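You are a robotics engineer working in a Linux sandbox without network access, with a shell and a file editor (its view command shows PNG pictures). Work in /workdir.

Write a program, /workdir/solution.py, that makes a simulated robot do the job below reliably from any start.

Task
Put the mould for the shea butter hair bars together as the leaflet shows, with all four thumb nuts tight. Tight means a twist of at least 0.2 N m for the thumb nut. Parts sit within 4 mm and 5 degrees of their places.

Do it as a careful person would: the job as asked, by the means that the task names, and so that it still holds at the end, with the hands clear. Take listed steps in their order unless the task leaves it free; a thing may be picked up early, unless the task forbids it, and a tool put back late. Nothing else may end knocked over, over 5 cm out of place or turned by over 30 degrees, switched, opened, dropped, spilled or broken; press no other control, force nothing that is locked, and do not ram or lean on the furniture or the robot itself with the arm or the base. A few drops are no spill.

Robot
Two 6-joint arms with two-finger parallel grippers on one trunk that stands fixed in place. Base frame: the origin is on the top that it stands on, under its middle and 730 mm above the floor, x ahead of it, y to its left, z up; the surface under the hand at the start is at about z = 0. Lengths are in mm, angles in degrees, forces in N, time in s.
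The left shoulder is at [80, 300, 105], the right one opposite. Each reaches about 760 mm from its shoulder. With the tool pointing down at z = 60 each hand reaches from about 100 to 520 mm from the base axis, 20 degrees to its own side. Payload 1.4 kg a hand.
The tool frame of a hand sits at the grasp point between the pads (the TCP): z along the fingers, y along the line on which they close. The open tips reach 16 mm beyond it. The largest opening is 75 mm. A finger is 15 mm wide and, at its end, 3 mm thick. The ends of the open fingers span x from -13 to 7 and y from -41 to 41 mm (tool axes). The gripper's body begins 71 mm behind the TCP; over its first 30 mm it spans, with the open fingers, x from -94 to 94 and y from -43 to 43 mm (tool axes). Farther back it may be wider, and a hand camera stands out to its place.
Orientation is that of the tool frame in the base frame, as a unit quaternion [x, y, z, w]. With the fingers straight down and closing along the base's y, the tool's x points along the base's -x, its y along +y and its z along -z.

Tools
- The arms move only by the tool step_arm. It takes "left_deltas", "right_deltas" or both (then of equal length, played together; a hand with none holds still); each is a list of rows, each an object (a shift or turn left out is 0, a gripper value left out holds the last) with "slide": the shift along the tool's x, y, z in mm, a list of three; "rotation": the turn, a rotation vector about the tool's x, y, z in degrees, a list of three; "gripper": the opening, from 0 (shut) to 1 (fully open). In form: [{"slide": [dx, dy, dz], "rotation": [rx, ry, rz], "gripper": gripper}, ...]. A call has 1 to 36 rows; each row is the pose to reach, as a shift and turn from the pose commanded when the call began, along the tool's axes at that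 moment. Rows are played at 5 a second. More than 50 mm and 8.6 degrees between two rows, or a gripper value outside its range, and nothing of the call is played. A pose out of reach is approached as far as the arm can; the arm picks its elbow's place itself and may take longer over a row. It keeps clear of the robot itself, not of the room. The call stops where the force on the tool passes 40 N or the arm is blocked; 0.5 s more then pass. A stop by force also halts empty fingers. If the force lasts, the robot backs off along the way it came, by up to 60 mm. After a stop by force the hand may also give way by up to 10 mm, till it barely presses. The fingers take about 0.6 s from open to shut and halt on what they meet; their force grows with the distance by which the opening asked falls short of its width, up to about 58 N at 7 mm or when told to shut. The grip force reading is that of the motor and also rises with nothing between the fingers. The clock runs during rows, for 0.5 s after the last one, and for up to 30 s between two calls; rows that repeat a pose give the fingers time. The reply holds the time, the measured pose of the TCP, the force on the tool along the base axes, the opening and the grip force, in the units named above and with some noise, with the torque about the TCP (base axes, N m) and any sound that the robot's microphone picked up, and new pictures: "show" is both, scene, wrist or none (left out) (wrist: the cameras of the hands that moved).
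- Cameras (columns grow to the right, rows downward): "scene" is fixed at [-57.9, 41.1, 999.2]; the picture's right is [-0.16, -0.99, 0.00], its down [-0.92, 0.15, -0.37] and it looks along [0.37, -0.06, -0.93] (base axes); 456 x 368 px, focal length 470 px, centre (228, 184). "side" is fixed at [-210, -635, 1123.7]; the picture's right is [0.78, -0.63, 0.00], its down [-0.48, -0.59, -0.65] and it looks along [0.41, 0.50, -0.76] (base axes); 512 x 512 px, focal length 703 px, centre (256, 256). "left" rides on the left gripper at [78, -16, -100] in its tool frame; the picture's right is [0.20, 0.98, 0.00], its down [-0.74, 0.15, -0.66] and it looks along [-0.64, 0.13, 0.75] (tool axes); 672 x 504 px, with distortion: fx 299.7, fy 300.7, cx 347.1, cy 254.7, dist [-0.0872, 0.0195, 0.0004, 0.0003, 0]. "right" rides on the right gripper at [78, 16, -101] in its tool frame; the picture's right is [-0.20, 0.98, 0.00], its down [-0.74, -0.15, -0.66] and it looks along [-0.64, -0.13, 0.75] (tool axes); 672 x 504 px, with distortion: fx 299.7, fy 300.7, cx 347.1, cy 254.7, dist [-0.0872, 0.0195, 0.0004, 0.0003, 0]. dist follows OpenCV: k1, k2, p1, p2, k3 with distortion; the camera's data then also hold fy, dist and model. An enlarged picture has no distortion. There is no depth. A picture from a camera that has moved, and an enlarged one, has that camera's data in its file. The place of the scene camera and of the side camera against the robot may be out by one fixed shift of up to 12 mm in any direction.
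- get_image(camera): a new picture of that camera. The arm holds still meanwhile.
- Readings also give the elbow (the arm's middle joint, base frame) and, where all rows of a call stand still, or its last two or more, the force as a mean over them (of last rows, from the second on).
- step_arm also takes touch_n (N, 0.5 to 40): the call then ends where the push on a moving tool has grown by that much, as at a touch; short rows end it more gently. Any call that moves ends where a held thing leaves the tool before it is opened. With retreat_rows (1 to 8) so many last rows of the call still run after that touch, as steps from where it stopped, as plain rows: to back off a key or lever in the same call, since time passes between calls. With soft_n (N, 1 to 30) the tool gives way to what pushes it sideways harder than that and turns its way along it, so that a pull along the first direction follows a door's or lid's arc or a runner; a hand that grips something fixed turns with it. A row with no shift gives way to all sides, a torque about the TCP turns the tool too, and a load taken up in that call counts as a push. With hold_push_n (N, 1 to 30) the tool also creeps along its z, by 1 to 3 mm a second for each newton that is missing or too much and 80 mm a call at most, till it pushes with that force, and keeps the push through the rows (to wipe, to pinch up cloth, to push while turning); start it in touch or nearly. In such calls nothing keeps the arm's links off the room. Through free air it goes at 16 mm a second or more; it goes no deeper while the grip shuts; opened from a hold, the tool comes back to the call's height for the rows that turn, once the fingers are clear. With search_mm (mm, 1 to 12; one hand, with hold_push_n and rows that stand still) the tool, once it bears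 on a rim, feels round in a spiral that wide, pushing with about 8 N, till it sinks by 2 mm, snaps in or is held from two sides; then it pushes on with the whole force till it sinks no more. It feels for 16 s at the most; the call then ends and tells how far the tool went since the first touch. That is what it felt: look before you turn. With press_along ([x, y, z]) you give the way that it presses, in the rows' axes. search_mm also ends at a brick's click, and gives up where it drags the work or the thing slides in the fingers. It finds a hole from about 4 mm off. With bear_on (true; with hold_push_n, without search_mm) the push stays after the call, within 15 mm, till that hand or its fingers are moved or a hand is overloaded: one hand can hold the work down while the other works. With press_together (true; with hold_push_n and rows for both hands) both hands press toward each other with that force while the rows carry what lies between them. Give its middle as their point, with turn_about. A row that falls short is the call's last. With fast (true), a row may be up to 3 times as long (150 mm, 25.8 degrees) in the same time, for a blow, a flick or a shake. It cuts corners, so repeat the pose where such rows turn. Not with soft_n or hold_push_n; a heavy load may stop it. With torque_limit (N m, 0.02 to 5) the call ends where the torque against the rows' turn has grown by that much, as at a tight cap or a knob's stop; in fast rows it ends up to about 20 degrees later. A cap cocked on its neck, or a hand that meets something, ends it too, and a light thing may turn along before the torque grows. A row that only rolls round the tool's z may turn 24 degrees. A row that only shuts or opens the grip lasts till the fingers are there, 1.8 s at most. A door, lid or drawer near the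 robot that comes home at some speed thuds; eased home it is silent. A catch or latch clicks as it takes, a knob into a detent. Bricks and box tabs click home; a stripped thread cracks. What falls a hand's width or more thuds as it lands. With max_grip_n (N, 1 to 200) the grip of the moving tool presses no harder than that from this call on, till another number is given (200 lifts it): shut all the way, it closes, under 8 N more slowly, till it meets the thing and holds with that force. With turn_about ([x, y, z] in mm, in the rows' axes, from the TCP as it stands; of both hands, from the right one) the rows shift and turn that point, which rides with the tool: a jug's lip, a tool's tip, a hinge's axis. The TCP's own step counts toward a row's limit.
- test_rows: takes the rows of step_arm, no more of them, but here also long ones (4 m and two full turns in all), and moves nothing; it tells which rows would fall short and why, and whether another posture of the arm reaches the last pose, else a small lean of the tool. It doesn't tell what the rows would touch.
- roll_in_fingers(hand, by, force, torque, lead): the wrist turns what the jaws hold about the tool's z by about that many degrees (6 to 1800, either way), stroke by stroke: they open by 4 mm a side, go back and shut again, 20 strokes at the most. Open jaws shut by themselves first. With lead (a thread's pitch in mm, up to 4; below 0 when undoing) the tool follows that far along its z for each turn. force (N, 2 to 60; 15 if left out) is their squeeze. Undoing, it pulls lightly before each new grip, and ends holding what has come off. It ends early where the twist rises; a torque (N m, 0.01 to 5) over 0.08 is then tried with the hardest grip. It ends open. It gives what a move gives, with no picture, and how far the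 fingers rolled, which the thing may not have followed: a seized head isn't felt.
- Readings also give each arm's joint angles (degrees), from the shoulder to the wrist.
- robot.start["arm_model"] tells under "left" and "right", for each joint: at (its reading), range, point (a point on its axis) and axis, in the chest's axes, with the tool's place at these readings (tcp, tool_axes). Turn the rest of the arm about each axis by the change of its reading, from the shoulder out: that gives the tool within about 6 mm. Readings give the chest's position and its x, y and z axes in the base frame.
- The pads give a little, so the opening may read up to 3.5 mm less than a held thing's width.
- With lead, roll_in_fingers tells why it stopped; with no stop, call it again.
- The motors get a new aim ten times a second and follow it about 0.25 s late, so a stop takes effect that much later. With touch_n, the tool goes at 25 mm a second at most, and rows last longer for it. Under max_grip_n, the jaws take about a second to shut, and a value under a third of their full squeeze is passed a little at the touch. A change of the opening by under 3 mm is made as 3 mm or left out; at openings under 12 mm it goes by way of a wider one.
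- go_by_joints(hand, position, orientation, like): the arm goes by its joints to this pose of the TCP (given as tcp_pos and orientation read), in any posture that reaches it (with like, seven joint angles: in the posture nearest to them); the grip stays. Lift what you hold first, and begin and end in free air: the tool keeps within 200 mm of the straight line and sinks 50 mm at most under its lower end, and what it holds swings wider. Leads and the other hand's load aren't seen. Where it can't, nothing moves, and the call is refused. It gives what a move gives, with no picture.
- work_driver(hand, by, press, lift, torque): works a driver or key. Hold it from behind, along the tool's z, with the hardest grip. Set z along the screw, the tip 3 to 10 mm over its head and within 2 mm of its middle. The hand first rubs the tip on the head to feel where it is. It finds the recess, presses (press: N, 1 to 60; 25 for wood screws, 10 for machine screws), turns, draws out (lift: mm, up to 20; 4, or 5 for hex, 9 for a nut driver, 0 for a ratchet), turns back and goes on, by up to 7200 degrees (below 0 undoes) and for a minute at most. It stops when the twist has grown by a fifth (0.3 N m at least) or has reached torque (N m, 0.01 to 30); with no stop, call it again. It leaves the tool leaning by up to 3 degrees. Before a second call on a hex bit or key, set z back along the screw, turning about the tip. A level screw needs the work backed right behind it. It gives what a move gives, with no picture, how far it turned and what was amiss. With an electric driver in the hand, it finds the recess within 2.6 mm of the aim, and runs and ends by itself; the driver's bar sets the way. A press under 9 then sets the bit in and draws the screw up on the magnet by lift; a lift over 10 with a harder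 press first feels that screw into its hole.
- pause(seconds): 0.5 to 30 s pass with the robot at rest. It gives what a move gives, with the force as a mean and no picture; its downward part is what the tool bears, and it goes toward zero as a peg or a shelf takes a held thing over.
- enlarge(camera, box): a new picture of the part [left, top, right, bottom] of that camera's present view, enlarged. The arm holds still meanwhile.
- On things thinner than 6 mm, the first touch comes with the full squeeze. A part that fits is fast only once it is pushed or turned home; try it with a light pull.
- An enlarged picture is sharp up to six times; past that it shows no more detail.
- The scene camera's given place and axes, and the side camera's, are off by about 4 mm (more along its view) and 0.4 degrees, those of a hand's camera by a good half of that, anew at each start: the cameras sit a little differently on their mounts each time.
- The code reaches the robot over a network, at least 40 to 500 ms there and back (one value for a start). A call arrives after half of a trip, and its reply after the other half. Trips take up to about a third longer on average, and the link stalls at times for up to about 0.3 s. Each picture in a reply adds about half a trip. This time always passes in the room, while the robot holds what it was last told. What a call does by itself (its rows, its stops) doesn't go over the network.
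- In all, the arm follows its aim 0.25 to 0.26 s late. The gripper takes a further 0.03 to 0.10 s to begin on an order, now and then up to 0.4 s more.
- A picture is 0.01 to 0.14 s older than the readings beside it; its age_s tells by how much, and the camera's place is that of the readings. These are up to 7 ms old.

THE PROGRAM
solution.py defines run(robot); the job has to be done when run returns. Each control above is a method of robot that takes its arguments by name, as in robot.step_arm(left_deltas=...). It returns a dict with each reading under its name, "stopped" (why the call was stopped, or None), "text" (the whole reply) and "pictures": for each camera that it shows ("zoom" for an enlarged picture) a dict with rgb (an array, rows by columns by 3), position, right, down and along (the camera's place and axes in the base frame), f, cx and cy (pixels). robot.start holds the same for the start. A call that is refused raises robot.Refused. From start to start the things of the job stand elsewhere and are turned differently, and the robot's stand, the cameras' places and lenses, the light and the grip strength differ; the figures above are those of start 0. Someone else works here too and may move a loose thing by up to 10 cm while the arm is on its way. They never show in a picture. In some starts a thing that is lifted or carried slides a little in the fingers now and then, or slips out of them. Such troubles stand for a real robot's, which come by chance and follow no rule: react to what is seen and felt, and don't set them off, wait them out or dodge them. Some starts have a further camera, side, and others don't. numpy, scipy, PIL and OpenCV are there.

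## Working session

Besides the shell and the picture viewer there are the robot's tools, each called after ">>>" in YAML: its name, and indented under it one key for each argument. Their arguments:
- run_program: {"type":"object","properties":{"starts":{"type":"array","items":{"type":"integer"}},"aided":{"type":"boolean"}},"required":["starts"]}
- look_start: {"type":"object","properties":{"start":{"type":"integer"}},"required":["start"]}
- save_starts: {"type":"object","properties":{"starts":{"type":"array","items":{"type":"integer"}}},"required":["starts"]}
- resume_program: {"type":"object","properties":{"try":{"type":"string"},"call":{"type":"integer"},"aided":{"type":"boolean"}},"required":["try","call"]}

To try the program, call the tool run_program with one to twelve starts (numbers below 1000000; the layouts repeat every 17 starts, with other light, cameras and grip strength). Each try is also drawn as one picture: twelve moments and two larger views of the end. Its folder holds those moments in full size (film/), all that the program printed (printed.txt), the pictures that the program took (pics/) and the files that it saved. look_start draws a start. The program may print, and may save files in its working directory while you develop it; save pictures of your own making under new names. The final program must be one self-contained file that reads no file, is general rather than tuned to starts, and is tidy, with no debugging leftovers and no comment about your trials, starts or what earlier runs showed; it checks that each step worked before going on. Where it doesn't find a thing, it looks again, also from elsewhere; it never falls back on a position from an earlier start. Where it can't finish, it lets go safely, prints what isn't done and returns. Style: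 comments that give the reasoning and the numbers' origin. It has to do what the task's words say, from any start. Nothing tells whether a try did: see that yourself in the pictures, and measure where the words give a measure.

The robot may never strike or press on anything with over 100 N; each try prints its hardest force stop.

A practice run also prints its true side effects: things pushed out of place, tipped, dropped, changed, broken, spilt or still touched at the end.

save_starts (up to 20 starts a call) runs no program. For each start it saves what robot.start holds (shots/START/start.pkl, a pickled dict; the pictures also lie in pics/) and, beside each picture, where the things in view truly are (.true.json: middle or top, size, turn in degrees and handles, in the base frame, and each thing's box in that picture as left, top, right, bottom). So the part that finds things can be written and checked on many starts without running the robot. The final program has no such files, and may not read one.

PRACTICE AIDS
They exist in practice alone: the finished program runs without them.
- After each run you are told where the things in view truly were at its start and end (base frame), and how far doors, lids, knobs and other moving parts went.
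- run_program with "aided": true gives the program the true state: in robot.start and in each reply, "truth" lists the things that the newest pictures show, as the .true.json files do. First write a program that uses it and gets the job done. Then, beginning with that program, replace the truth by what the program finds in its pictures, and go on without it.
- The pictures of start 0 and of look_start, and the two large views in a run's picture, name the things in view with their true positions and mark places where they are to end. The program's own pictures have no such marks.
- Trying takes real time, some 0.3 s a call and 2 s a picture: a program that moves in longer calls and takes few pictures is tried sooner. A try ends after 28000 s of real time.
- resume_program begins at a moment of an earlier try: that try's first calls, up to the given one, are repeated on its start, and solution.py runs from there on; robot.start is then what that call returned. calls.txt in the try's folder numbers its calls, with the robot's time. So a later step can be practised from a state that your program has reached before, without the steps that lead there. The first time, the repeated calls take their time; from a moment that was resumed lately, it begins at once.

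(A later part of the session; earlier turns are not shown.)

```bash
cd /workdir && cat src/c_sight.py src/d_world.py
```

```text
# ----------------------------------------------------------------------------------------------
# Seeing: the shapes' edges are laid over a picture and pulled onto the edges found there.
# ----------------------------------------------------------------------------------------------
def blocked(eye, points, solids):
    """Which points lie behind one of these convex solids, as seen from eye (all in one frame)."""
    normals, offsets = solids[..., :3].reshape(-1, 3), solids[..., 3].ravel()
    room = (offsets - normals @ eye).astype(np.float32)
    rate = ((points - eye) @ normals.T).astype(np.float32)
    rate[np.abs(rate) < 1e-6] = 1e-6
    at = room / rate
    dims = (len(points),) + solids.shape[:2]
    enter = np.where(rate < 0, at, 0).reshape(dims).max(2)
    leave = np.where(rate > 0, at, 1).reshape(dims).min(2)
    return (enter < np.minimum(leave, 1)).any(1)


class View:
    """One picture with its lens. camera is the frame that it was taken from."""

    def __init__(self, picture, camera):
        self.camera = camera
        self.rgb = picture["rgb"]
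        self.height, self.width = self.rgb.shape[:2]
        self.focal = np.array([picture["f"], picture.get("fy", picture["f"])])
        self.centre = np.array([picture["cx"], picture["cy"]]) - PIXEL_SHIFT
        self.dist = np.array(picture.get("dist", np.zeros(5)), float)
        self.smooth = cv2.GaussianBlur(self.rgb.astype(np.float32), (0, 0), 0.7)

    def project(self, points):
        """Pixels of points given in the camera's frame."""
        xy = points[..., :2] / np.maximum(points[..., 2:], 1.0)
        if self.dist.any():
            k1, k2, p1, p2, k3 = self.dist
            x, y = xy[..., 0], xy[..., 1]
            r2 = x * x + y * y
            scale = 1 + r2 * (k1 + r2 * (k2 + r2 * k3))
            xy = np.stack([x * scale + 2 * p1 * x * y + p2 * (r2 + 2 * x * x),
                           y * scale + p1 * (r2 + 2 * y * y) + 2 * p2 * x * y], -1)
        return xy * self.focal + self.centre

    def lens(self, points):
        """How the pixel (2) moves with each point (3) of the camera's frame."""
        at = self.project(points)
        return np.stack([(self.project(points + 0.01 * e) - at) / 0.01 for e in np.eye(3)], -1)

    def shows(self, points, margin=4):
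        u = self.project(points)
        return (points[:, 2] > 20) & (u > margin).all(1) & (u < [self.width - 1 - margin, self.height - 1 - margin]).all(1)

    def read(self, image, pixels):
        """The image at these pixels (rows x columns x 2)."""
        return cv2.remap(image, pixels.astype(np.float32), None, cv2.INTER_LINEAR, borderMode=cv2.BORDER_REPLICATE)


def outline_points(shape, eye, focal):
    """Points on those edges of a shape that face the eye (in the shape's frame): place, way, outward
    normal, whether the edge is part of the outline, and a number for each edge."""
    out = []
    if len(shape.edges):
        a, b, n1, n2 = shape.edges.transpose(1, 0, 2)
        sight = eye - (a + b) / 2
        far = np.linalg.norm(sight, axis=1)
        facing = np.c_[(sight * n1).sum(1), (sight * n2).sum(1)] / far[:, None]
        pixels = focal * np.linalg.norm(cross(b - a, sight), axis=1) / far ** 2
        # A face seen almost edge-on has its two edges too close together to tell apart.
        keep = (facing.max(1) > 0.07) & ((facing.min(1) > 0.07) | (facing.min(1) < 0)) & (pixels > 4)
        counts = np.where(keep, np.clip(pixels / POINT_GAP, 1, 60), 0).astype(int)
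        which = np.repeat(np.arange(len(a)), counts)
        share = (np.arange(len(which)) - np.repeat(np.cumsum(counts) - counts, counts) + 0.5) / counts[which]
        way = (b - a)[which]
        out.append((a[which] + share[:, None] * way, way / np.linalg.norm(way, axis=1)[:, None],
                    (n1 + n2)[which], facing.min(1)[which] < 0, which))
    number = len(shape.edges)
    for x, y, z, radius, kind in shape.rims:
        sight = eye - (x, y, z)
        around = 2 * math.pi * radius * focal / np.linalg.norm(sight)
        a = np.linspace(0, 2 * math.pi, int(np.clip(around / 3.5, 8, 48)), endpoint=False)
        outward = np.c_[np.cos(a), np.sin(a), 0 * a]
        side_seen, foot = outward @ sight > radius, z == 0
        keep = side_seen if foot else np.full(len(a), sight[2] > 0)
        keep = keep & (around > 12)
        out.append((((x, y, z) + radius * outward)[keep], np.c_[-np.sin(a), np.cos(a), 0 * a][keep],
                    (kind * outward + (-UP if foot else UP))[keep], ((kind < 0) | foot | ~side_seen)[keep],
                    (number + np.arange(len(a)) * 4 // len(a))[keep]))
        number += 4
    for x, y, radius, foot, top in shape.posts:
        sight = eye - (x, y, (foot + top) / 2)
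        level = max(np.linalg.norm(sight[:2]), 1e-6)
        count = int(min(40, focal * (top - foot) * level / (sight @ sight) / POINT_GAP))
        for side in (-1, 1):
            if count and level > 2 * radius:
                a = math.atan2(sight[1], sight[0]) + side * math.acos(radius / level)
                outward = np.array([math.cos(a), math.sin(a), 0])
                heights = foot + (top - foot) * (np.arange(count) + 0.5) / count
                out.append(((x, y, 0) + radius * outward + heights[:, None] * UP, np.tile(UP, (count, 1)),
                            np.tile(outward, (count, 1)), np.ones(count, bool), np.full(count, number)))
            number += 1
    return [np.concatenate(part) for part in zip(*out)]


PIXEL_SHIFT = 0.5
POINT_GAP = 6.0


# ----------------------------------------------------------------------------------------------
# What is known: every pose with its uncertainty, in one Kalman filter that each picture improves.
# ----------------------------------------------------------------------------------------------
class Frame:
    """A pose relative to a parent frame (None: the base frame), with six slots in the filter."""

    def __init__(self, world, parent, local, spread):
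        self.world, self.parent, self.local = world, parent, local
        self.slots = world.enrol(self, spread)

    def pose(self):
        return self.local if self.parent is None else self.parent.pose() @ self.local

    def motion(self):
        """How the frame moves per unit of each slot: shift at the base's origin (3) and turn in radians (3)."""
        G = np.zeros((6, len(self.world.doubt))) if self.parent is None else self.parent.motion()
        T = self.pose()
        turn = math.radians(1) * T[:3, :3]
        G[:, self.slots] += np.block([[T[:3, :3], skew(T[:3, 3]) @ turn], [np.zeros((3, 3)), turn]])
        return G

    def value(self):
        return self.local

    def correct(self, value, by):
        self.local = value @ pose(by[:3], by[3:])

    def put(self, parent, local, spread):
        """Starts afresh from this pose."""
        self.parent, self.local = parent, local
        self.world.doubt[self.slots, :] = self.world.doubt[:, self.slots] = 0
        self.loosen(spread)

    def loosen(self, spread):
        self.world.doubt[self.slots, self.slots] += np.diag(np.square(spread))


class Thing(Frame):
    def __init__(self, world, kind, parent, local, spread):
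        super().__init__(world, parent, local, spread)
        self.kind, self.shape = kind, SHAPES[kind]
        self.match = self.fill = self.count = 0.0    # how its last picture agreed: edges, colour, edge points
        world.things.append(self)

    def solids(self):
        return self.shape.solids


class World:
    def __init__(self):
        self.doubt = np.zeros((0, 0))    # the covariance of all slots
        self.members, self.things, self.screens = [], [], []

    def enrol(self, member, spread):
        first = len(self.doubt)
        self.doubt = block_diag(self.doubt, np.diag(np.square(spread)))
        self.members.append(member)
        return slice(first, len(self.doubt))

    def values(self):
        return [m.value() for m in self.members]

    def correct(self, values, by):
        for member, value in zip(self.members, values):
            member.correct(value, by[member.slots])

    def hidden(self, view, points):
        """Which points (base frame) some thing or hand hides from this view."""
        eye = view.camera.pose()[:3, 3]
        out = np.zeros(len(points), bool)
        for thing in self.things:
            back = inverse(thing.pose())
            near, there = apply(back, eye), apply(back, points)
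            corners = thing.shape.corners
            maybe = np.flatnonzero(~out & blocked(near, there, box_planes(corners[0], corners[-1])[None]))
            out[maybe] = blocked(near, there[maybe], thing.shape.solids)
        for screen in self.screens:
            out[~out] = screen.hides(view, eye, points[~out])
        return out

    def edge_points(self, view, things):
        """The points on the things' edges that this view should show."""
        camera = view.camera.pose()
        rows = []
        for i, thing in enumerate(things):
            T = thing.pose()
            place, way, normal, outline, edge = outline_points(thing.shape, apply(inverse(T), camera[:3, 3]), view.focal[0])
            keep = view.shows(apply(inverse(camera) @ T, place))
            rows.append((np.full(keep.sum(), i), place[keep], way[keep], normal[keep], outline[keep],
                         edge[keep] + 1000 * i, apply(T, (place + 0.25 * normal)[keep]), np.flatnonzero(keep)))
        rows = [np.concatenate(part) for part in zip(*rows)]
        keep = ~self.hidden(view, rows[6])
        return Points(view, things, *[part[keep] for part in rows])


class Points:
    """Points that ride on things, as one view sees them."""

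    def __init__(self, view, things, owner, place, way, normal, outline, edge, _, index):
        self.view, self.things, self.owner, self.place = view, things, owner, place
        self.outline, self.edge, self.index = outline, edge, index
        self.update()
        turns = np.array([inverse(view.camera.pose())[:3, :3] @ t.pose()[:3, :3] for t in things])[owner]
        self.lens = view.lens(self.seen)
        along = np.einsum("nij,njk,nk->ni", self.lens, turns, way)
        across = np.c_[-along[:, 1], along[:, 0]] / np.maximum(np.linalg.norm(along, axis=1), 1e-9)[:, None]
        outward = np.einsum("nij,njk,nk->ni", self.lens, turns, normal)
        self.across = across * np.where((across * outward).sum(1) < 0, -1, 1)[:, None]

    def update(self):
        poses = np.array([t.pose() for t in self.things])[self.owner]
        self.where = np.einsum("nij,nj->ni", poses[:, :3, :3], self.place) + poses[:, :3, 3]
        self.seen = apply(inverse(self.view.camera.pose()), self.where)
        self.pixels = self.view.project(self.seen)

    def slopes(self, directions):
        """How far each point moves along its direction in the picture per unit of each slot."""
        camera = self.view.camera
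        pull = np.einsum("ni,nij->nj", directions, self.lens) @ camera.pose()[:3, :3].T
        rows, own = np.c_[pull, cross(self.where, pull)], camera.motion()
        out = np.zeros((len(rows), own.shape[1]))
        for i, thing in enumerate(self.things):
            out[self.owner == i] = rows[self.owner == i] @ (thing.motion() - own)
        return out


OPPONENT = np.array([[0.33, 0.34, 0.33], [0.9, -0.9, 0.0], [0.35, 0.35, -0.7]], np.float32).T


def find_edges(points, reach, most=3):
    """Across each point, the strongest edges within reach pixels: their offsets and their strengths (0 to 1)."""
    view, step = points.view, 0.5 if reach < 6 else 1.0
    t = np.arange(-reach - 1.5, reach + 1.6, step)
    line = points.pixels[:, None] + t[:, None] * points.across[:, None]
    side = np.c_[-points.across[:, 1], points.across[:, 0]][:, None]
    profile = sum(view.read(view.smooth, line + k * side) for k in (-1.3, 0, 1.3)) @ OPPONENT / 3
    k = int(round(0.5 / step + 0.01)) or 1
    slope = np.linalg.norm(profile[:, 2 * k:] - profile[:, :-2 * k], axis=2) / (2 * k * step)
    a, b, c = slope[:, :-2], slope[:, 1:-1], slope[:, 2:]
    offset = t[k + 1:-k - 1] + step * np.clip((c - a) / np.maximum(2 * (2 * b - a - c), 1e-6), -0.5, 0.5)
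    contrast = b / (profile[:, k + 1:-k - 1, 0] + 40)
    strength = np.where((b > a) & (b >= c), contrast ** 2 / (contrast ** 2 + 0.03 ** 2), 0)
    best = np.argsort(-strength * contrast, axis=1)[:, :most]
    return np.take_along_axis(offset, best, 1), np.take_along_axis(strength, best, 1)


def fit(world, view, things, reaches, start=None):
    """Pulls the things' edges onto the picture's, searching ever closer by, and updates the filter."""
    values, doubt = world.values(), world.doubt
    by = np.zeros(len(doubt)) if start is None else start
    world.correct(values, by)
    for reach in reaches:
        points = world.edge_points(view, things)
        if len(points.owner) < 8:
            return None
        offsets, strengths = find_edges(points, reach)
        origin = points.pixels
        _, group, sizes = np.unique(points.edge, return_inverse=True, return_counts=True)
        # The points of one edge share its faults (0.2 px, 0.08 mm), so a long edge counts as no more than two.
        shared = 0.2 ** 2 + (0.08 * view.focal[0] / points.seen[:, 2]) ** 2
        variance = (0.4 ** 2 + sizes[group] / 2 * shared) * np.where(points.outline, 1, 2)
        J = points.slopes(points.across)
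        for width in reach * np.array([0.5, 0.4, 0.3, 0.25]):
            misses = offsets - ((points.pixels - origin) * points.across).sum(1)[:, None]
            shares = strengths * np.exp(-0.5 * (misses / width) ** 2)
            shares /= shares.sum(1)[:, None] + 0.15
            weight = shares.sum(1) / (variance + 0.3 * width ** 2)
            miss = (shares * misses).sum(1) / np.maximum(shares.sum(1), 1e-9)
            H = J.T @ (weight[:, None] * J)
            gain = np.linalg.solve(np.eye(len(doubt)) + doubt @ H, doubt)
            by = gain @ (J.T @ (weight * miss) + H @ by)
            world.correct(values, by)
            points.update()
    world.doubt = (gain + gain.T) / 2
    points.miss, points.weight, points.found = miss, weight, shares.sum(1)
    return points
```

```bash
cd /workdir && cat devlib.py dev_hand.py t1.py exp_base.py exp3.py show.py mont.py plot.py; head -c 3500 v/truth.txt
```

```text
import pickle,glob,json,sys,time
import numpy as np, cv2
np.set_printoptions(precision=2,suppress=True,linewidth=200)
def load(run):
    return pickle.load(open(glob.glob(f'/workdir/runs/{run}*/log.pkl')[0],'rb'))
def truth(i):
    th={}
    for f in glob.glob(f'/workdir/shots/{i}/pics/*.true.json'):
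        for t in json.load(open(f))['things']: th[(t['name'],tuple(t['centre']))]=t
    return list(th.values())
KIND={'long mould wall':'wall','mould end wall':'end','clamp bar':'bar','long divider':'long','cross divider':'cross','thumb nut':'nut','slotted block':'block','mould base':'base','leaflet':'leaflet'}
def finger(side,levels):
    return hull_planes([(x,side*y,z) for z,x0,x1,y1 in levels for x in (x0,x1) for y in (-0.6,y1)])
LV=[(17.5,-9,8.5,4),(-12,-25,10.5,9.5),(-54,-57,11,25.5),(-70,-77,11.5,27)]
FING={s:np.array([np.vstack([p]+[p[:1]]*(12-len(p))) for p in (finger(s,LV[:2]),finger(s,LV[1:]+[]))]) for s in(-1,1)}
class Screen:
    def __init__(s,cam,M,width): s.cam,s.M,s.width=cam,M,width
    def hides(s,view,eye,pts):
        if view.camera is not s.cam: return np.zeros(len(pts),bool)
        back=inverse(s.cam.pose()@inverse(s.M)); e=apply(back,eye); p=apply(back,pts)
        p=e+(p-e)*(400/np.linalg.norm(p-e,axis=1))[:,None]
        out=blocked(e,p,box_planes((-94,-70,-140),(12,70,-61))[None])
        for side in(-1,1):
            o=np.array([0,side*s.width/2,0]); out|=blocked(e-o,p-o,FING[side])
        return out
def campose(p):
    C=np.eye(4); C[:3,:3]=Rotation.from_matrix(np.c_[p['right'],p['down'],p['along']]).as_matrix(); C[:3,3]=p['position']; return C
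def P(r,h):
    T=np.eye(4);T[:3,:3]=Rotation.from_quat(r[h+'_orientation']).as_matrix();T[:3,3]=r[h+'_tcp_pos'];return T
def draw(view,pts,scale=2,crop=None):
    im=cv2.resize(view.rgb,None,fx=scale,fy=scale,interpolation=cv2.INTER_CUBIC)
    if pts is not None:
      for i,u in enumerate(pts.pixels):
        ok=hasattr(pts,'found') and pts.found[i]>0.5
        c=((u+0.5)*scale-0.5)*16
        cv2.circle(im,(int(c[0]),int(c[1])),16,(0,255,0) if ok else (255,0,0),-1,cv2.LINE_AA,4)
    return im
def add_truth(W,T,sp=0.3):
    for t in T:
        k=KIND.get(t['name'])
        if k in SHAPES and t['tilt']==0:
            inblock=k in('end','long','cross')
            yaw=t['yaw']
            Thing(W,k,None,flat_pose(*t['centre'][:2],t['foot_top_z'][0],yaw),[sp,sp,.01,.01,.01,.3] if not inblock else [.6,.6,.1,1.5,.01,.5])
from devlib import *
for f in ['src/a_geom.py','src/b_shapes.py','src/c_sight.py','src/d_world.py','dev_hand.py']: exec(open(f).read())
from mont import mont
from PIL import Image
T0=truth(0)+[dict(name='mould base',centre=[301,-20,40],yaw=-90,tilt=0,foot_top_z=[0,80])]
ims=[]
for n in ['009','010','011','012','015','016','017']:
    p={k:np.array(v) if isinstance(v,list) else v for k,v in json.load(open(f'runs/002_start0/pics/{n}_zoom.json')).items()}
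    p['rgb']=np.array(Image.open(f'runs/002_start0/pics/{n}_zoom.png').convert('RGB'))
    W=World(); add_truth(W,T0); c=Frame(W,None,campose(p)+0,[8,8,8,.4,.4,.4]); v=View(p,c)
    if int(n)<13: c.local=shifted(c.local,(-7,9,0))
    t=time.time(); pts=fit(W,v,W.things,[10,5,2.5,2]); print(n,time.time()-t,c.local[:3,3]-p['position'],len(pts.owner),pts.found.mean())
    ims.append(draw(v,pts,1.5))
mont(ims[:2]+ims[4:6],'v/a.png',2)
import pickle, time
np.set_printoptions(precision=2,suppress=True,linewidth=200)
LOG=[]
def P(r,h):
    T=np.eye(4);T[:3,:3]=Rotation.from_quat(r[h+'_orientation']).as_matrix();T[:3,3]=r[h+'_tcp_pos'];return T
def down(x,y,z,yaw=0,pitch=0,roll=0):
    return flat_pose(x,y,z,yaw)@pose(turn=(0,180,0))@pose(turn=(0,pitch,0))@pose(turn=(roll,0,0))
class A:
    def __init__(s,robot,h):
        s.robot=robot;s.h=h;s.K=Kinematics(robot.start['arm_model'][h],np.array([0,0,105.]))
        s.r=robot.start; s.C=P(s.r,h); s.qc=s.K.zero.copy(); s.q=s.qc.copy(); s.n=0
    def rec(s,tag,r):
        s.r=r
        s.q=s.K.solve(P(r,s.h),np.array(r[s.h+'_joint angles'])[s.K.REAL])
        LOG.append(dict(tag=tag,h=s.h,r={k:v for k,v in r.items() if k!='pictures'},q=s.q,qc=s.qc.copy()))
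        if r['stopped'] or 'short' in r['text']: print(tag,r['stopped'],[l for l in r['text'].split('\n') if 'short' in l])
    def rows(s,qs,g=None):
        rows=[]
        for q in qs:
            D=inverse(s.C)@s.K.forward(q)
            rows.append({'slide':D[:3,3].tolist(),'rotation':turn_of(D).tolist()})
            if g is not None: rows[-1]['gripper']=g/75
        s.C=s.K.forward(qs[-1]);s.qc=np.array(qs[-1])
        return rows
    def play(s,tag,qs,g=None,**kw):
        for i in range(0,len(qs),36):
            r=s.robot.step_arm(**{s.h+'_deltas':s.rows(qs[i:i+36],g)},**kw); s.rec(tag,r)
        return r
    def line(s,T,g=None,step=25,hold=1,tag='line',**kw):
        d,a=gap(s.C,T); n=int(max(d/step,a/8,0))+1
        qs=[];q=s.qc
        for i in range(n):
            q=s.K.solve(blend(s.C,T,(i+1)/n),q); qs.append(q)
        return s.play(tag,qs+[q]*hold,g,**kw)
    def joints(s,q,g=None,tag='joints'):
        n=int(np.abs(q-s.qc).max()/3.5)+1
        return s.play(tag,[s.qc+(q-s.qc)*(i+1)/n for i in range(n)]+[q],g)
    def goto(s,T):
        r=s.robot.go_by_joints(hand=s.h,position=T[:3,3].tolist(),orientation=Rotation.from_matrix(T[:3,:3]).as_quat().tolist())
        s.C=T;s.qc=s.K.solve(T,np.array(r[s.h+'_joint angles'])[s.K.REAL]); s.rec('goto',r)
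    def grip(s,g,n=5,**kw): return s.play('grip',[s.qc]*n,g,**kw)
def pic(robot,tag,cam,box=None):
    r=robot.get_image(camera=cam) if box is None else robot.enlarge(camera=cam,box=list(box))
    p=dict(r['pictures'][cam if box is None else 'zoom'])
    LOG.append(dict(tag=tag,cam=cam,box=box,pic=p,truth=r.get('truth')))
    return p
def save(): pickle.dump(LOG,open('log.pkl','wb'))
def proj(p,X):
    d=np.asarray(X,float)-p['position']; x,y,z=d@p['right'],d@p['down'],d@p['along']
    return np.array([p['cx']+p['f']*x/z,p['cy']+p['f']*y/z]),z
def zoom_on(robot,tag,cam,p,X,half):
    u,z=proj(p,X); H,W=p['rgb'].shape[:2]; r=half*p['f']/z
    b=[max(0,u[0]-r*W/H),max(0,u[1]-r),min(W,u[0]+r*W/H),min(H,u[1]+r)]
    return pic(robot,tag,cam,[int(x) for x in b])
def run(robot):
    L,R=A(robot,'left'),A(robot,'right')
    def present(H,O,tag,half,rolls,sgn):
        # H holds the part out toward O, whose camera looks at it
        for roll,pitch in rolls:
            T=down(330,sgn*70,270,-sgn*70,pitch)@pose(turn=(0,0,roll))
            q=H.K.solve(T,np.array([45,20,60,20,90,0.]))
            H.joints(q)
            p=pic(robot,tag,O.h); zoom_on(robot,tag,O.h,p,apply(T,(0,0,15)),half)
    def fetch(H,O,sgn,tag,x,y,z,yaw,g,half,hover,rolls):
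        H.line(down(x,y,125,yaw),g=g); pic(robot,tag+' above',H.h)
        H.line(down(x,y,z+30,yaw),step=10); pic(robot,tag+' near',H.h)
        H.line(down(x,y,z,yaw),step=8,hold=2); pic(robot,tag+' at',H.h)
        r=H.grip(0); print(tag,r[H.h+'_width'],r[H.h+'_finger_force'],r[H.h+'_tcp_pos'])
        pic(robot,tag+' gripped',H.h)
        H.line(down(x,y,130,yaw),step=10); q=H.qc.copy()
        H.line(hover); pic(robot,tag+' hover',H.h); pic(robot,tag+' hover',H.h,(150,0,550,300)); pic(robot,tag+' hover','scene',(150,120,320,260))
        q1=H.qc.copy()
        present(H,O,tag+' shown',half,rolls,sgn)
        H.joints(q1); H.line(H.K.forward(q)); 
        if sgn>0:
            H.line(down(x,y,z+1,yaw),step=8); H.grip(g); H.line(down(x,y,125,yaw))
    R.goto(down(330,-290,130,0)); L.goto(down(340,280,130,0))
    R.joints(R.K.solve(down(300,-200,180,70,-35),R.qc))
    fetch(L,R,1,'wall',338,268,42,-88,45,120,down(246,-20,125,-90),[(0,-90),(90,-90),(0,-35)])
    fetch(L,R,1,'clamp',192,126,20,-89,55,80,down(301,80,110,0),[(0,-90),(90,-40)])
    fetch(L,R,1,'nut',244,305,20,0,55,35,down(246,80,105,0),[(0,-90),(90,-38),(0,-35)])
    L.line(down(330,290,130,0)); L.joints(L.K.solve(down(300,200,180,-70,-35),L.qc))
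    R.joints(R.K.solve(down(295,-271,130,66),R.qc))
    fetch(R,L,-1,'cross',295,-271,68,66,22,60,down(301,-20,110,0),[(90,-38),(0,-90)])
    R.line(down(295,-271,68,66),step=5); R.grip(22); R.line(down(295,-271,125,66))
    fetch(R,L,-1,'end',361,-300,50,66,26,60,down(301,-104,110,0),[(90,-38),(-90,-38),(0,-90)])
    R.line(down(361,-300,52,66),step=5); R.grip(26); R.line(down(361,-300,125,66))
    fetch(R,L,-1,'long',427,-329,50,66,22,90,down(301,-20,120,90),[(90,-38),(0,-90)])
    save()
import pickle,sys,glob
from mont import mont
import cv2,numpy as np
L=pickle.load(open(glob.glob(f'runs/{sys.argv[1]}*/log.pkl')[0],'rb'))
P=[x for x in L if 'pic' in x]
if len(sys.argv)==2:
    print([(i,x['tag'],x['cam'][0]+('z' if x['box'] else '')) for i,x in enumerate(P)])
else:
    ims=[]
    for i in sys.argv[5:]:
        im=P[int(i)]['pic']['rgb'].copy(); cv2.putText(im,i+' '+P[int(i)]['tag'],(5,20),0,0.6,(255,255,255),1); ims.append(im)
    mont(ims,sys.argv[2],int(sys.argv[3]),float(sys.argv[4]))
import sys
from PIL import Image
def mont(files,out,cols=3,scale=1.0):
    ims=[Image.open(f).convert('RGB') if isinstance(f,str) else Image.fromarray(f) for f in files]
    ims=[i.resize((int(i.width*scale),int(i.height*scale)),Image.LANCZOS) for i in ims]
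    W=max(i.width for i in ims);H=max(i.height for i in ims)
    rows=(len(ims)+cols-1)//cols
    m=Image.new('RGB',(W*cols,H*rows))
    for j,im in enumerate(ims): m.paste(im,((j%cols)*W,(j//cols)*H))
    m.save(out)
if __name__=='__main__':
    mont(sys.argv[4:],sys.argv[1],int(sys.argv[2]),float(sys.argv[3]))
import numpy as np, cv2
def plots(series,out,cols=3,W=420,H=300):
    rows=(len(series)+cols-1)//cols
    img=np.full((rows*H,cols*W,3),255,np.uint8)
    for k,(title,curves) in enumerate(series):
        ox,oy=(k%cols)*W,(k//cols)*H
        X=np.concatenate([np.asarray(c[0],float) for c in curves]);Y=np.concatenate([np.asarray(c[1],float) for c in curves])
        x0,x1,y0,y1=X.min(),X.max(),Y.min(),Y.max()
        for c,col in zip(curves,[(0,0,0),(0,0,255),(255,0,0),(0,150,0),(200,0,200),(0,150,200)]*5):
            p=np.c_[ox+15+(np.asarray(c[0])-x0)/(x1-x0+1e-9)*(W-30),oy+H-15-(np.asarray(c[1])-y0)/(y1-y0+1e-9)*(H-45)].astype(np.int32)
            if len(c)<3: cv2.polylines(img,[p],False,col,1,cv2.LINE_AA)
            for q in p: cv2.circle(img,tuple(map(int,q)),2,col,-1)
        cv2.putText(img,f'{title} x[{x0:.2f},{x1:.2f}] y[{y0:.2f},{y1:.2f}]',(ox+5,oy+18),0,0.45,(0,0,0),1,cv2.LINE_AA)
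        cv2.rectangle(img,(ox,oy),(ox+W-1,oy+H-1),(180,180,180))
    cv2.imwrite(out,img)
== start 0 ['scene', 'right', 'left', 'side'] L [399.5, 291.4, 115.8] [-0.003, 1.0, -0.011, 0.001] R [400.5, -292.9, 122.5] [0.004, 1.0, 0.009, -0.002] chest [0.0, 0.0, 105.0]
   scene [-57.9  41.1 999.2] 469.5 Lbase [60.0, 300.0, -40.9] Rbase [60.0, -300.0, -40.9] wrist f 299.7 (504, 672, 3)
      clamp bar [133.0, -36.0, 7.0] [134.0, 28.0, 14.0] 103.0 0 []
      clamp bar [192.0, 126.0, 7.0] [134.0, 28.0, 14.0] -89.0 0 []
      cross divider [262.0, -256.0, 35.0] [96.0, 3.0, 60.0] -114.0 0 []
      cross divider [295.0, -271.0, 35.0] [96.0, 3.0, 60.0] -114.0 0 []
      cross divider [328.0, -285.0, 35.0] [96.0, 3.0, 60.0] -114.0 0 []
      long divider [427.0, -329.0, 27.0] [166.0, 3.0, 44.0] -114.0 0 []
      long mould wall [338.0, 268.0, 23.0] [222.0, 20.0, 45.0] 92.0 0 []
      long mould wall [398.0, 288.0, 23.0] [222.0, 20.0, 45.0] 88.0 0 []
      mould end wall [361.0, -300.0, 28.0] [96.0, 8.0, 45.0] -114.0 0 []
      mould end wall [394.0, -314.0, 28.0] [96.0, 8.0, 45.0] -114.0 0 []
      slotted block [345.0, -293.0, 8.0] [212.0, 184.0, 16.0] -24.0 0 []
      thumb nut [92.0, 75.0, 8.0] [27.0, 27.0, 15.0] -82.0 0 []
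      thumb nut [225.0, 357.0, 8.0] [27.0, 27.0, 15.0] 3.0 0 []
      thumb nut [244.0, 305.0, 8.0] [27.0, 27.0, 15.0] 145.0 0 []
      thumb nut [450.0, 322.0, 8.0] [27.0, 27.0, 15.0] -56.0 0 []
== start 1 ['scene', 'right', 'left', 'side'] L [401.0, 292.8, 115.7] [-0.004, 1.0, -0.008, 0.004] R [399.0, -292.9, 123.1] [0.004, 1.0, 0.01, -0.004] chest [-0.0, -0.1, 104.9]
   scene [  17.   183.6 1106.8] 416.1 Lbase [60.0, 300.0, -40.9] Rbase [60.0, -300.0, -40.9] wrist f 299.7 (504, 672, 3)
      clamp bar [132.0, 143.0, 7.0] [134.0, 28.0, 14.0] 160.0 0 []
      clamp bar [242.0, 380.0, 7.0] [134.0, 28.0, 14.0] 37.0 0 []
      cross divider [144.0, -80.0, 35.0] [96.0, 3.0, 60.0] -99.0 0 []
      cross divider [180.0, -86.0, 35.0] [96.0, 3.0, 60.0] -99.0 0 []
      cross divider [216.0, -92.0, 35.0] [96.0, 3.0, 60.0] -99.0 0 []
      long divider [322.0, -109.0, 27.0] [166.0, 3.0, 44.0] -99.0 0 []
      long mould wall [436.0, 286.0, 23.0] [222.0, 20.0, 45.0] 97.0 0 []
      long mould wall [503.0, 545.0, 23.0] [222.0, 20.0, 45.0] 175.0 0 []
      mould end wall [251.0, -97.0, 28.0] [96.0, 8.0, 45.0] -99.0 0 []
      mould end wall [287.0, -103.0, 28.0] [96.0, 8.0, 45.0] -99.0 0 []
      thumb nut [141.0, 529.0, 8.0] [27.0, 27.0, 15.0] -178.0 0 []
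      thumb nut [176.0, 237.0, 8.0] [27.0, 27.0, 15.0] 81.0 0 []
      thumb nut [280.0, 618.0, 8.0] [27.0, 27.0, 15.0] -147.0 0 []
      thumb nut [437.0, 481.0, 8.0] [27.0, 27.0, 15.0] 97.0 0 []
== start 2 ['scene', 'right', 'left', 'side'] L [399.7, 292.0, 114.8] [-0.003, 1.0, -0.01, 0.002] R [400.2, -292.4, 121.6] [0.004, 1.0, 0.009, -0.004] chest [0.0, 0.2, 105.1]
   scene [-208.3  284.9 1160.2] 404.4 Lbase [60.0, 300.0, -40.9] Rbase [60.0, -300.0, -40.9] wrist f 299.7 (504, 672, 3)
      clamp bar [141.0, 522.0, 7.0] [134.0, 28.0, 14.0] 165.0 0 []
      clamp bar [192.0, 757.0, 7.0] [134.0, 28.0, 14.0] 161.0 0 []
      cross divider [149.0, 102.0, 35.0] [96.0, 3.0, 60.0] -92.0 0 []
      cross divider [185.0, 101.0, 35.0] [96.0, 3.0, 60.0] -92.0 0 []
      cross divider [221.0, 100.0, 35.0] [96.0, 3.0, 60.0] -92.0 0 []
      long divider [329.0, 97.0, 27.0] [166.0, 3.0, 44.0] -92.0 0 []
      long mould wall [185.0, 592.0, 23.0] [222.0, 20.0, 45.0] -1.0 0 []
      long mould wall [446.0, 715.0, 23.0] [222.0, 20.0, 45.0] 81.0 0 []
      mould end wall [257.0, 99.0, 28.
```

View /workdir/v/a.png

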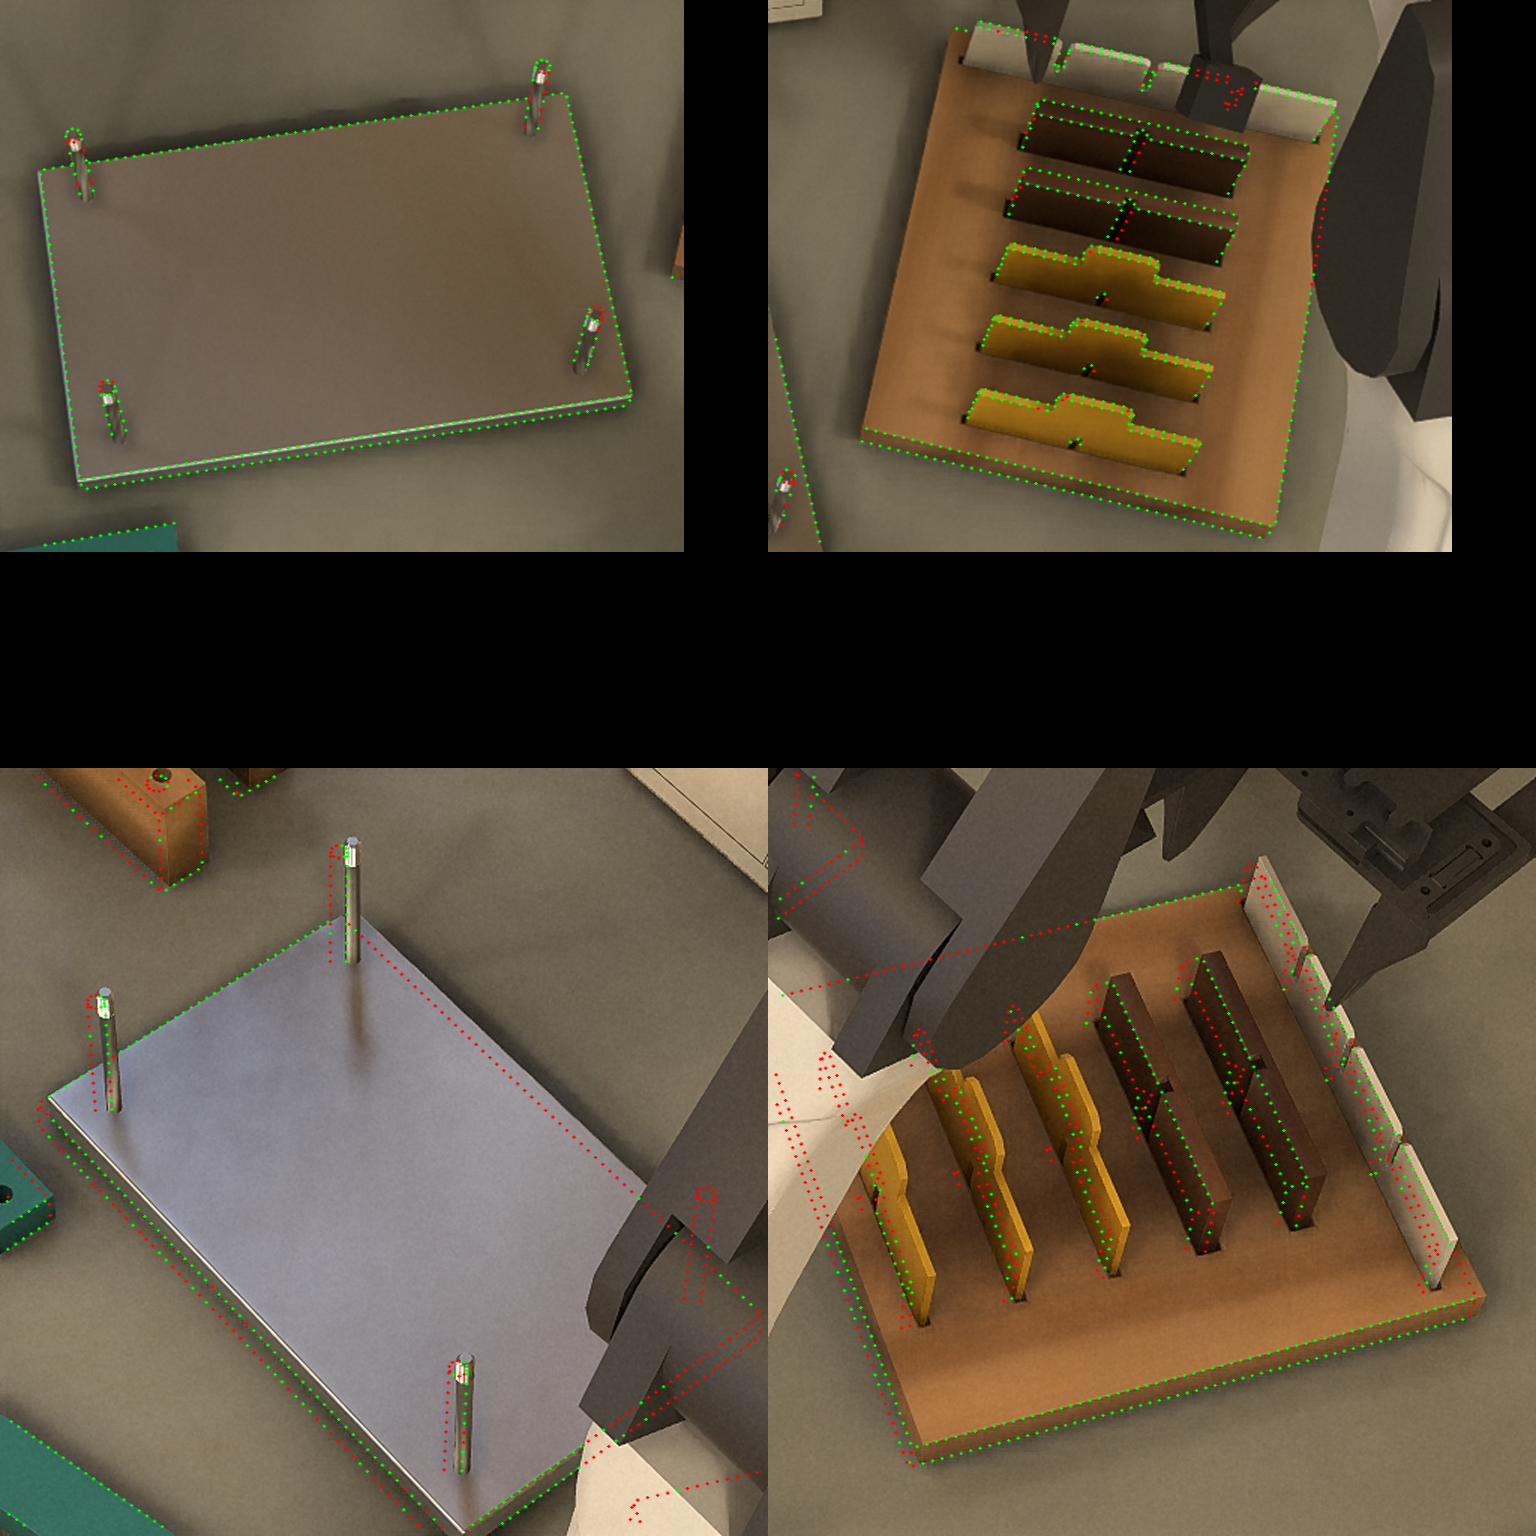

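```bash
cd /workdir && python3 mont.py v/b.png 5 0.85 $(for i in 0 1 2 3 4 5 6 7 8 9 10 11 12 13 14 15 16; do ls shots/$i/pics/*scene.png; done) && python3 mont.py v/c.png 5 0.56 $(for i in 0 1 2 3 4 5 6 7 8 9 ; do ls shots/$i/pics/*left.png shots/$i/pics/*right.png; done)
```

```text
(no output)
```

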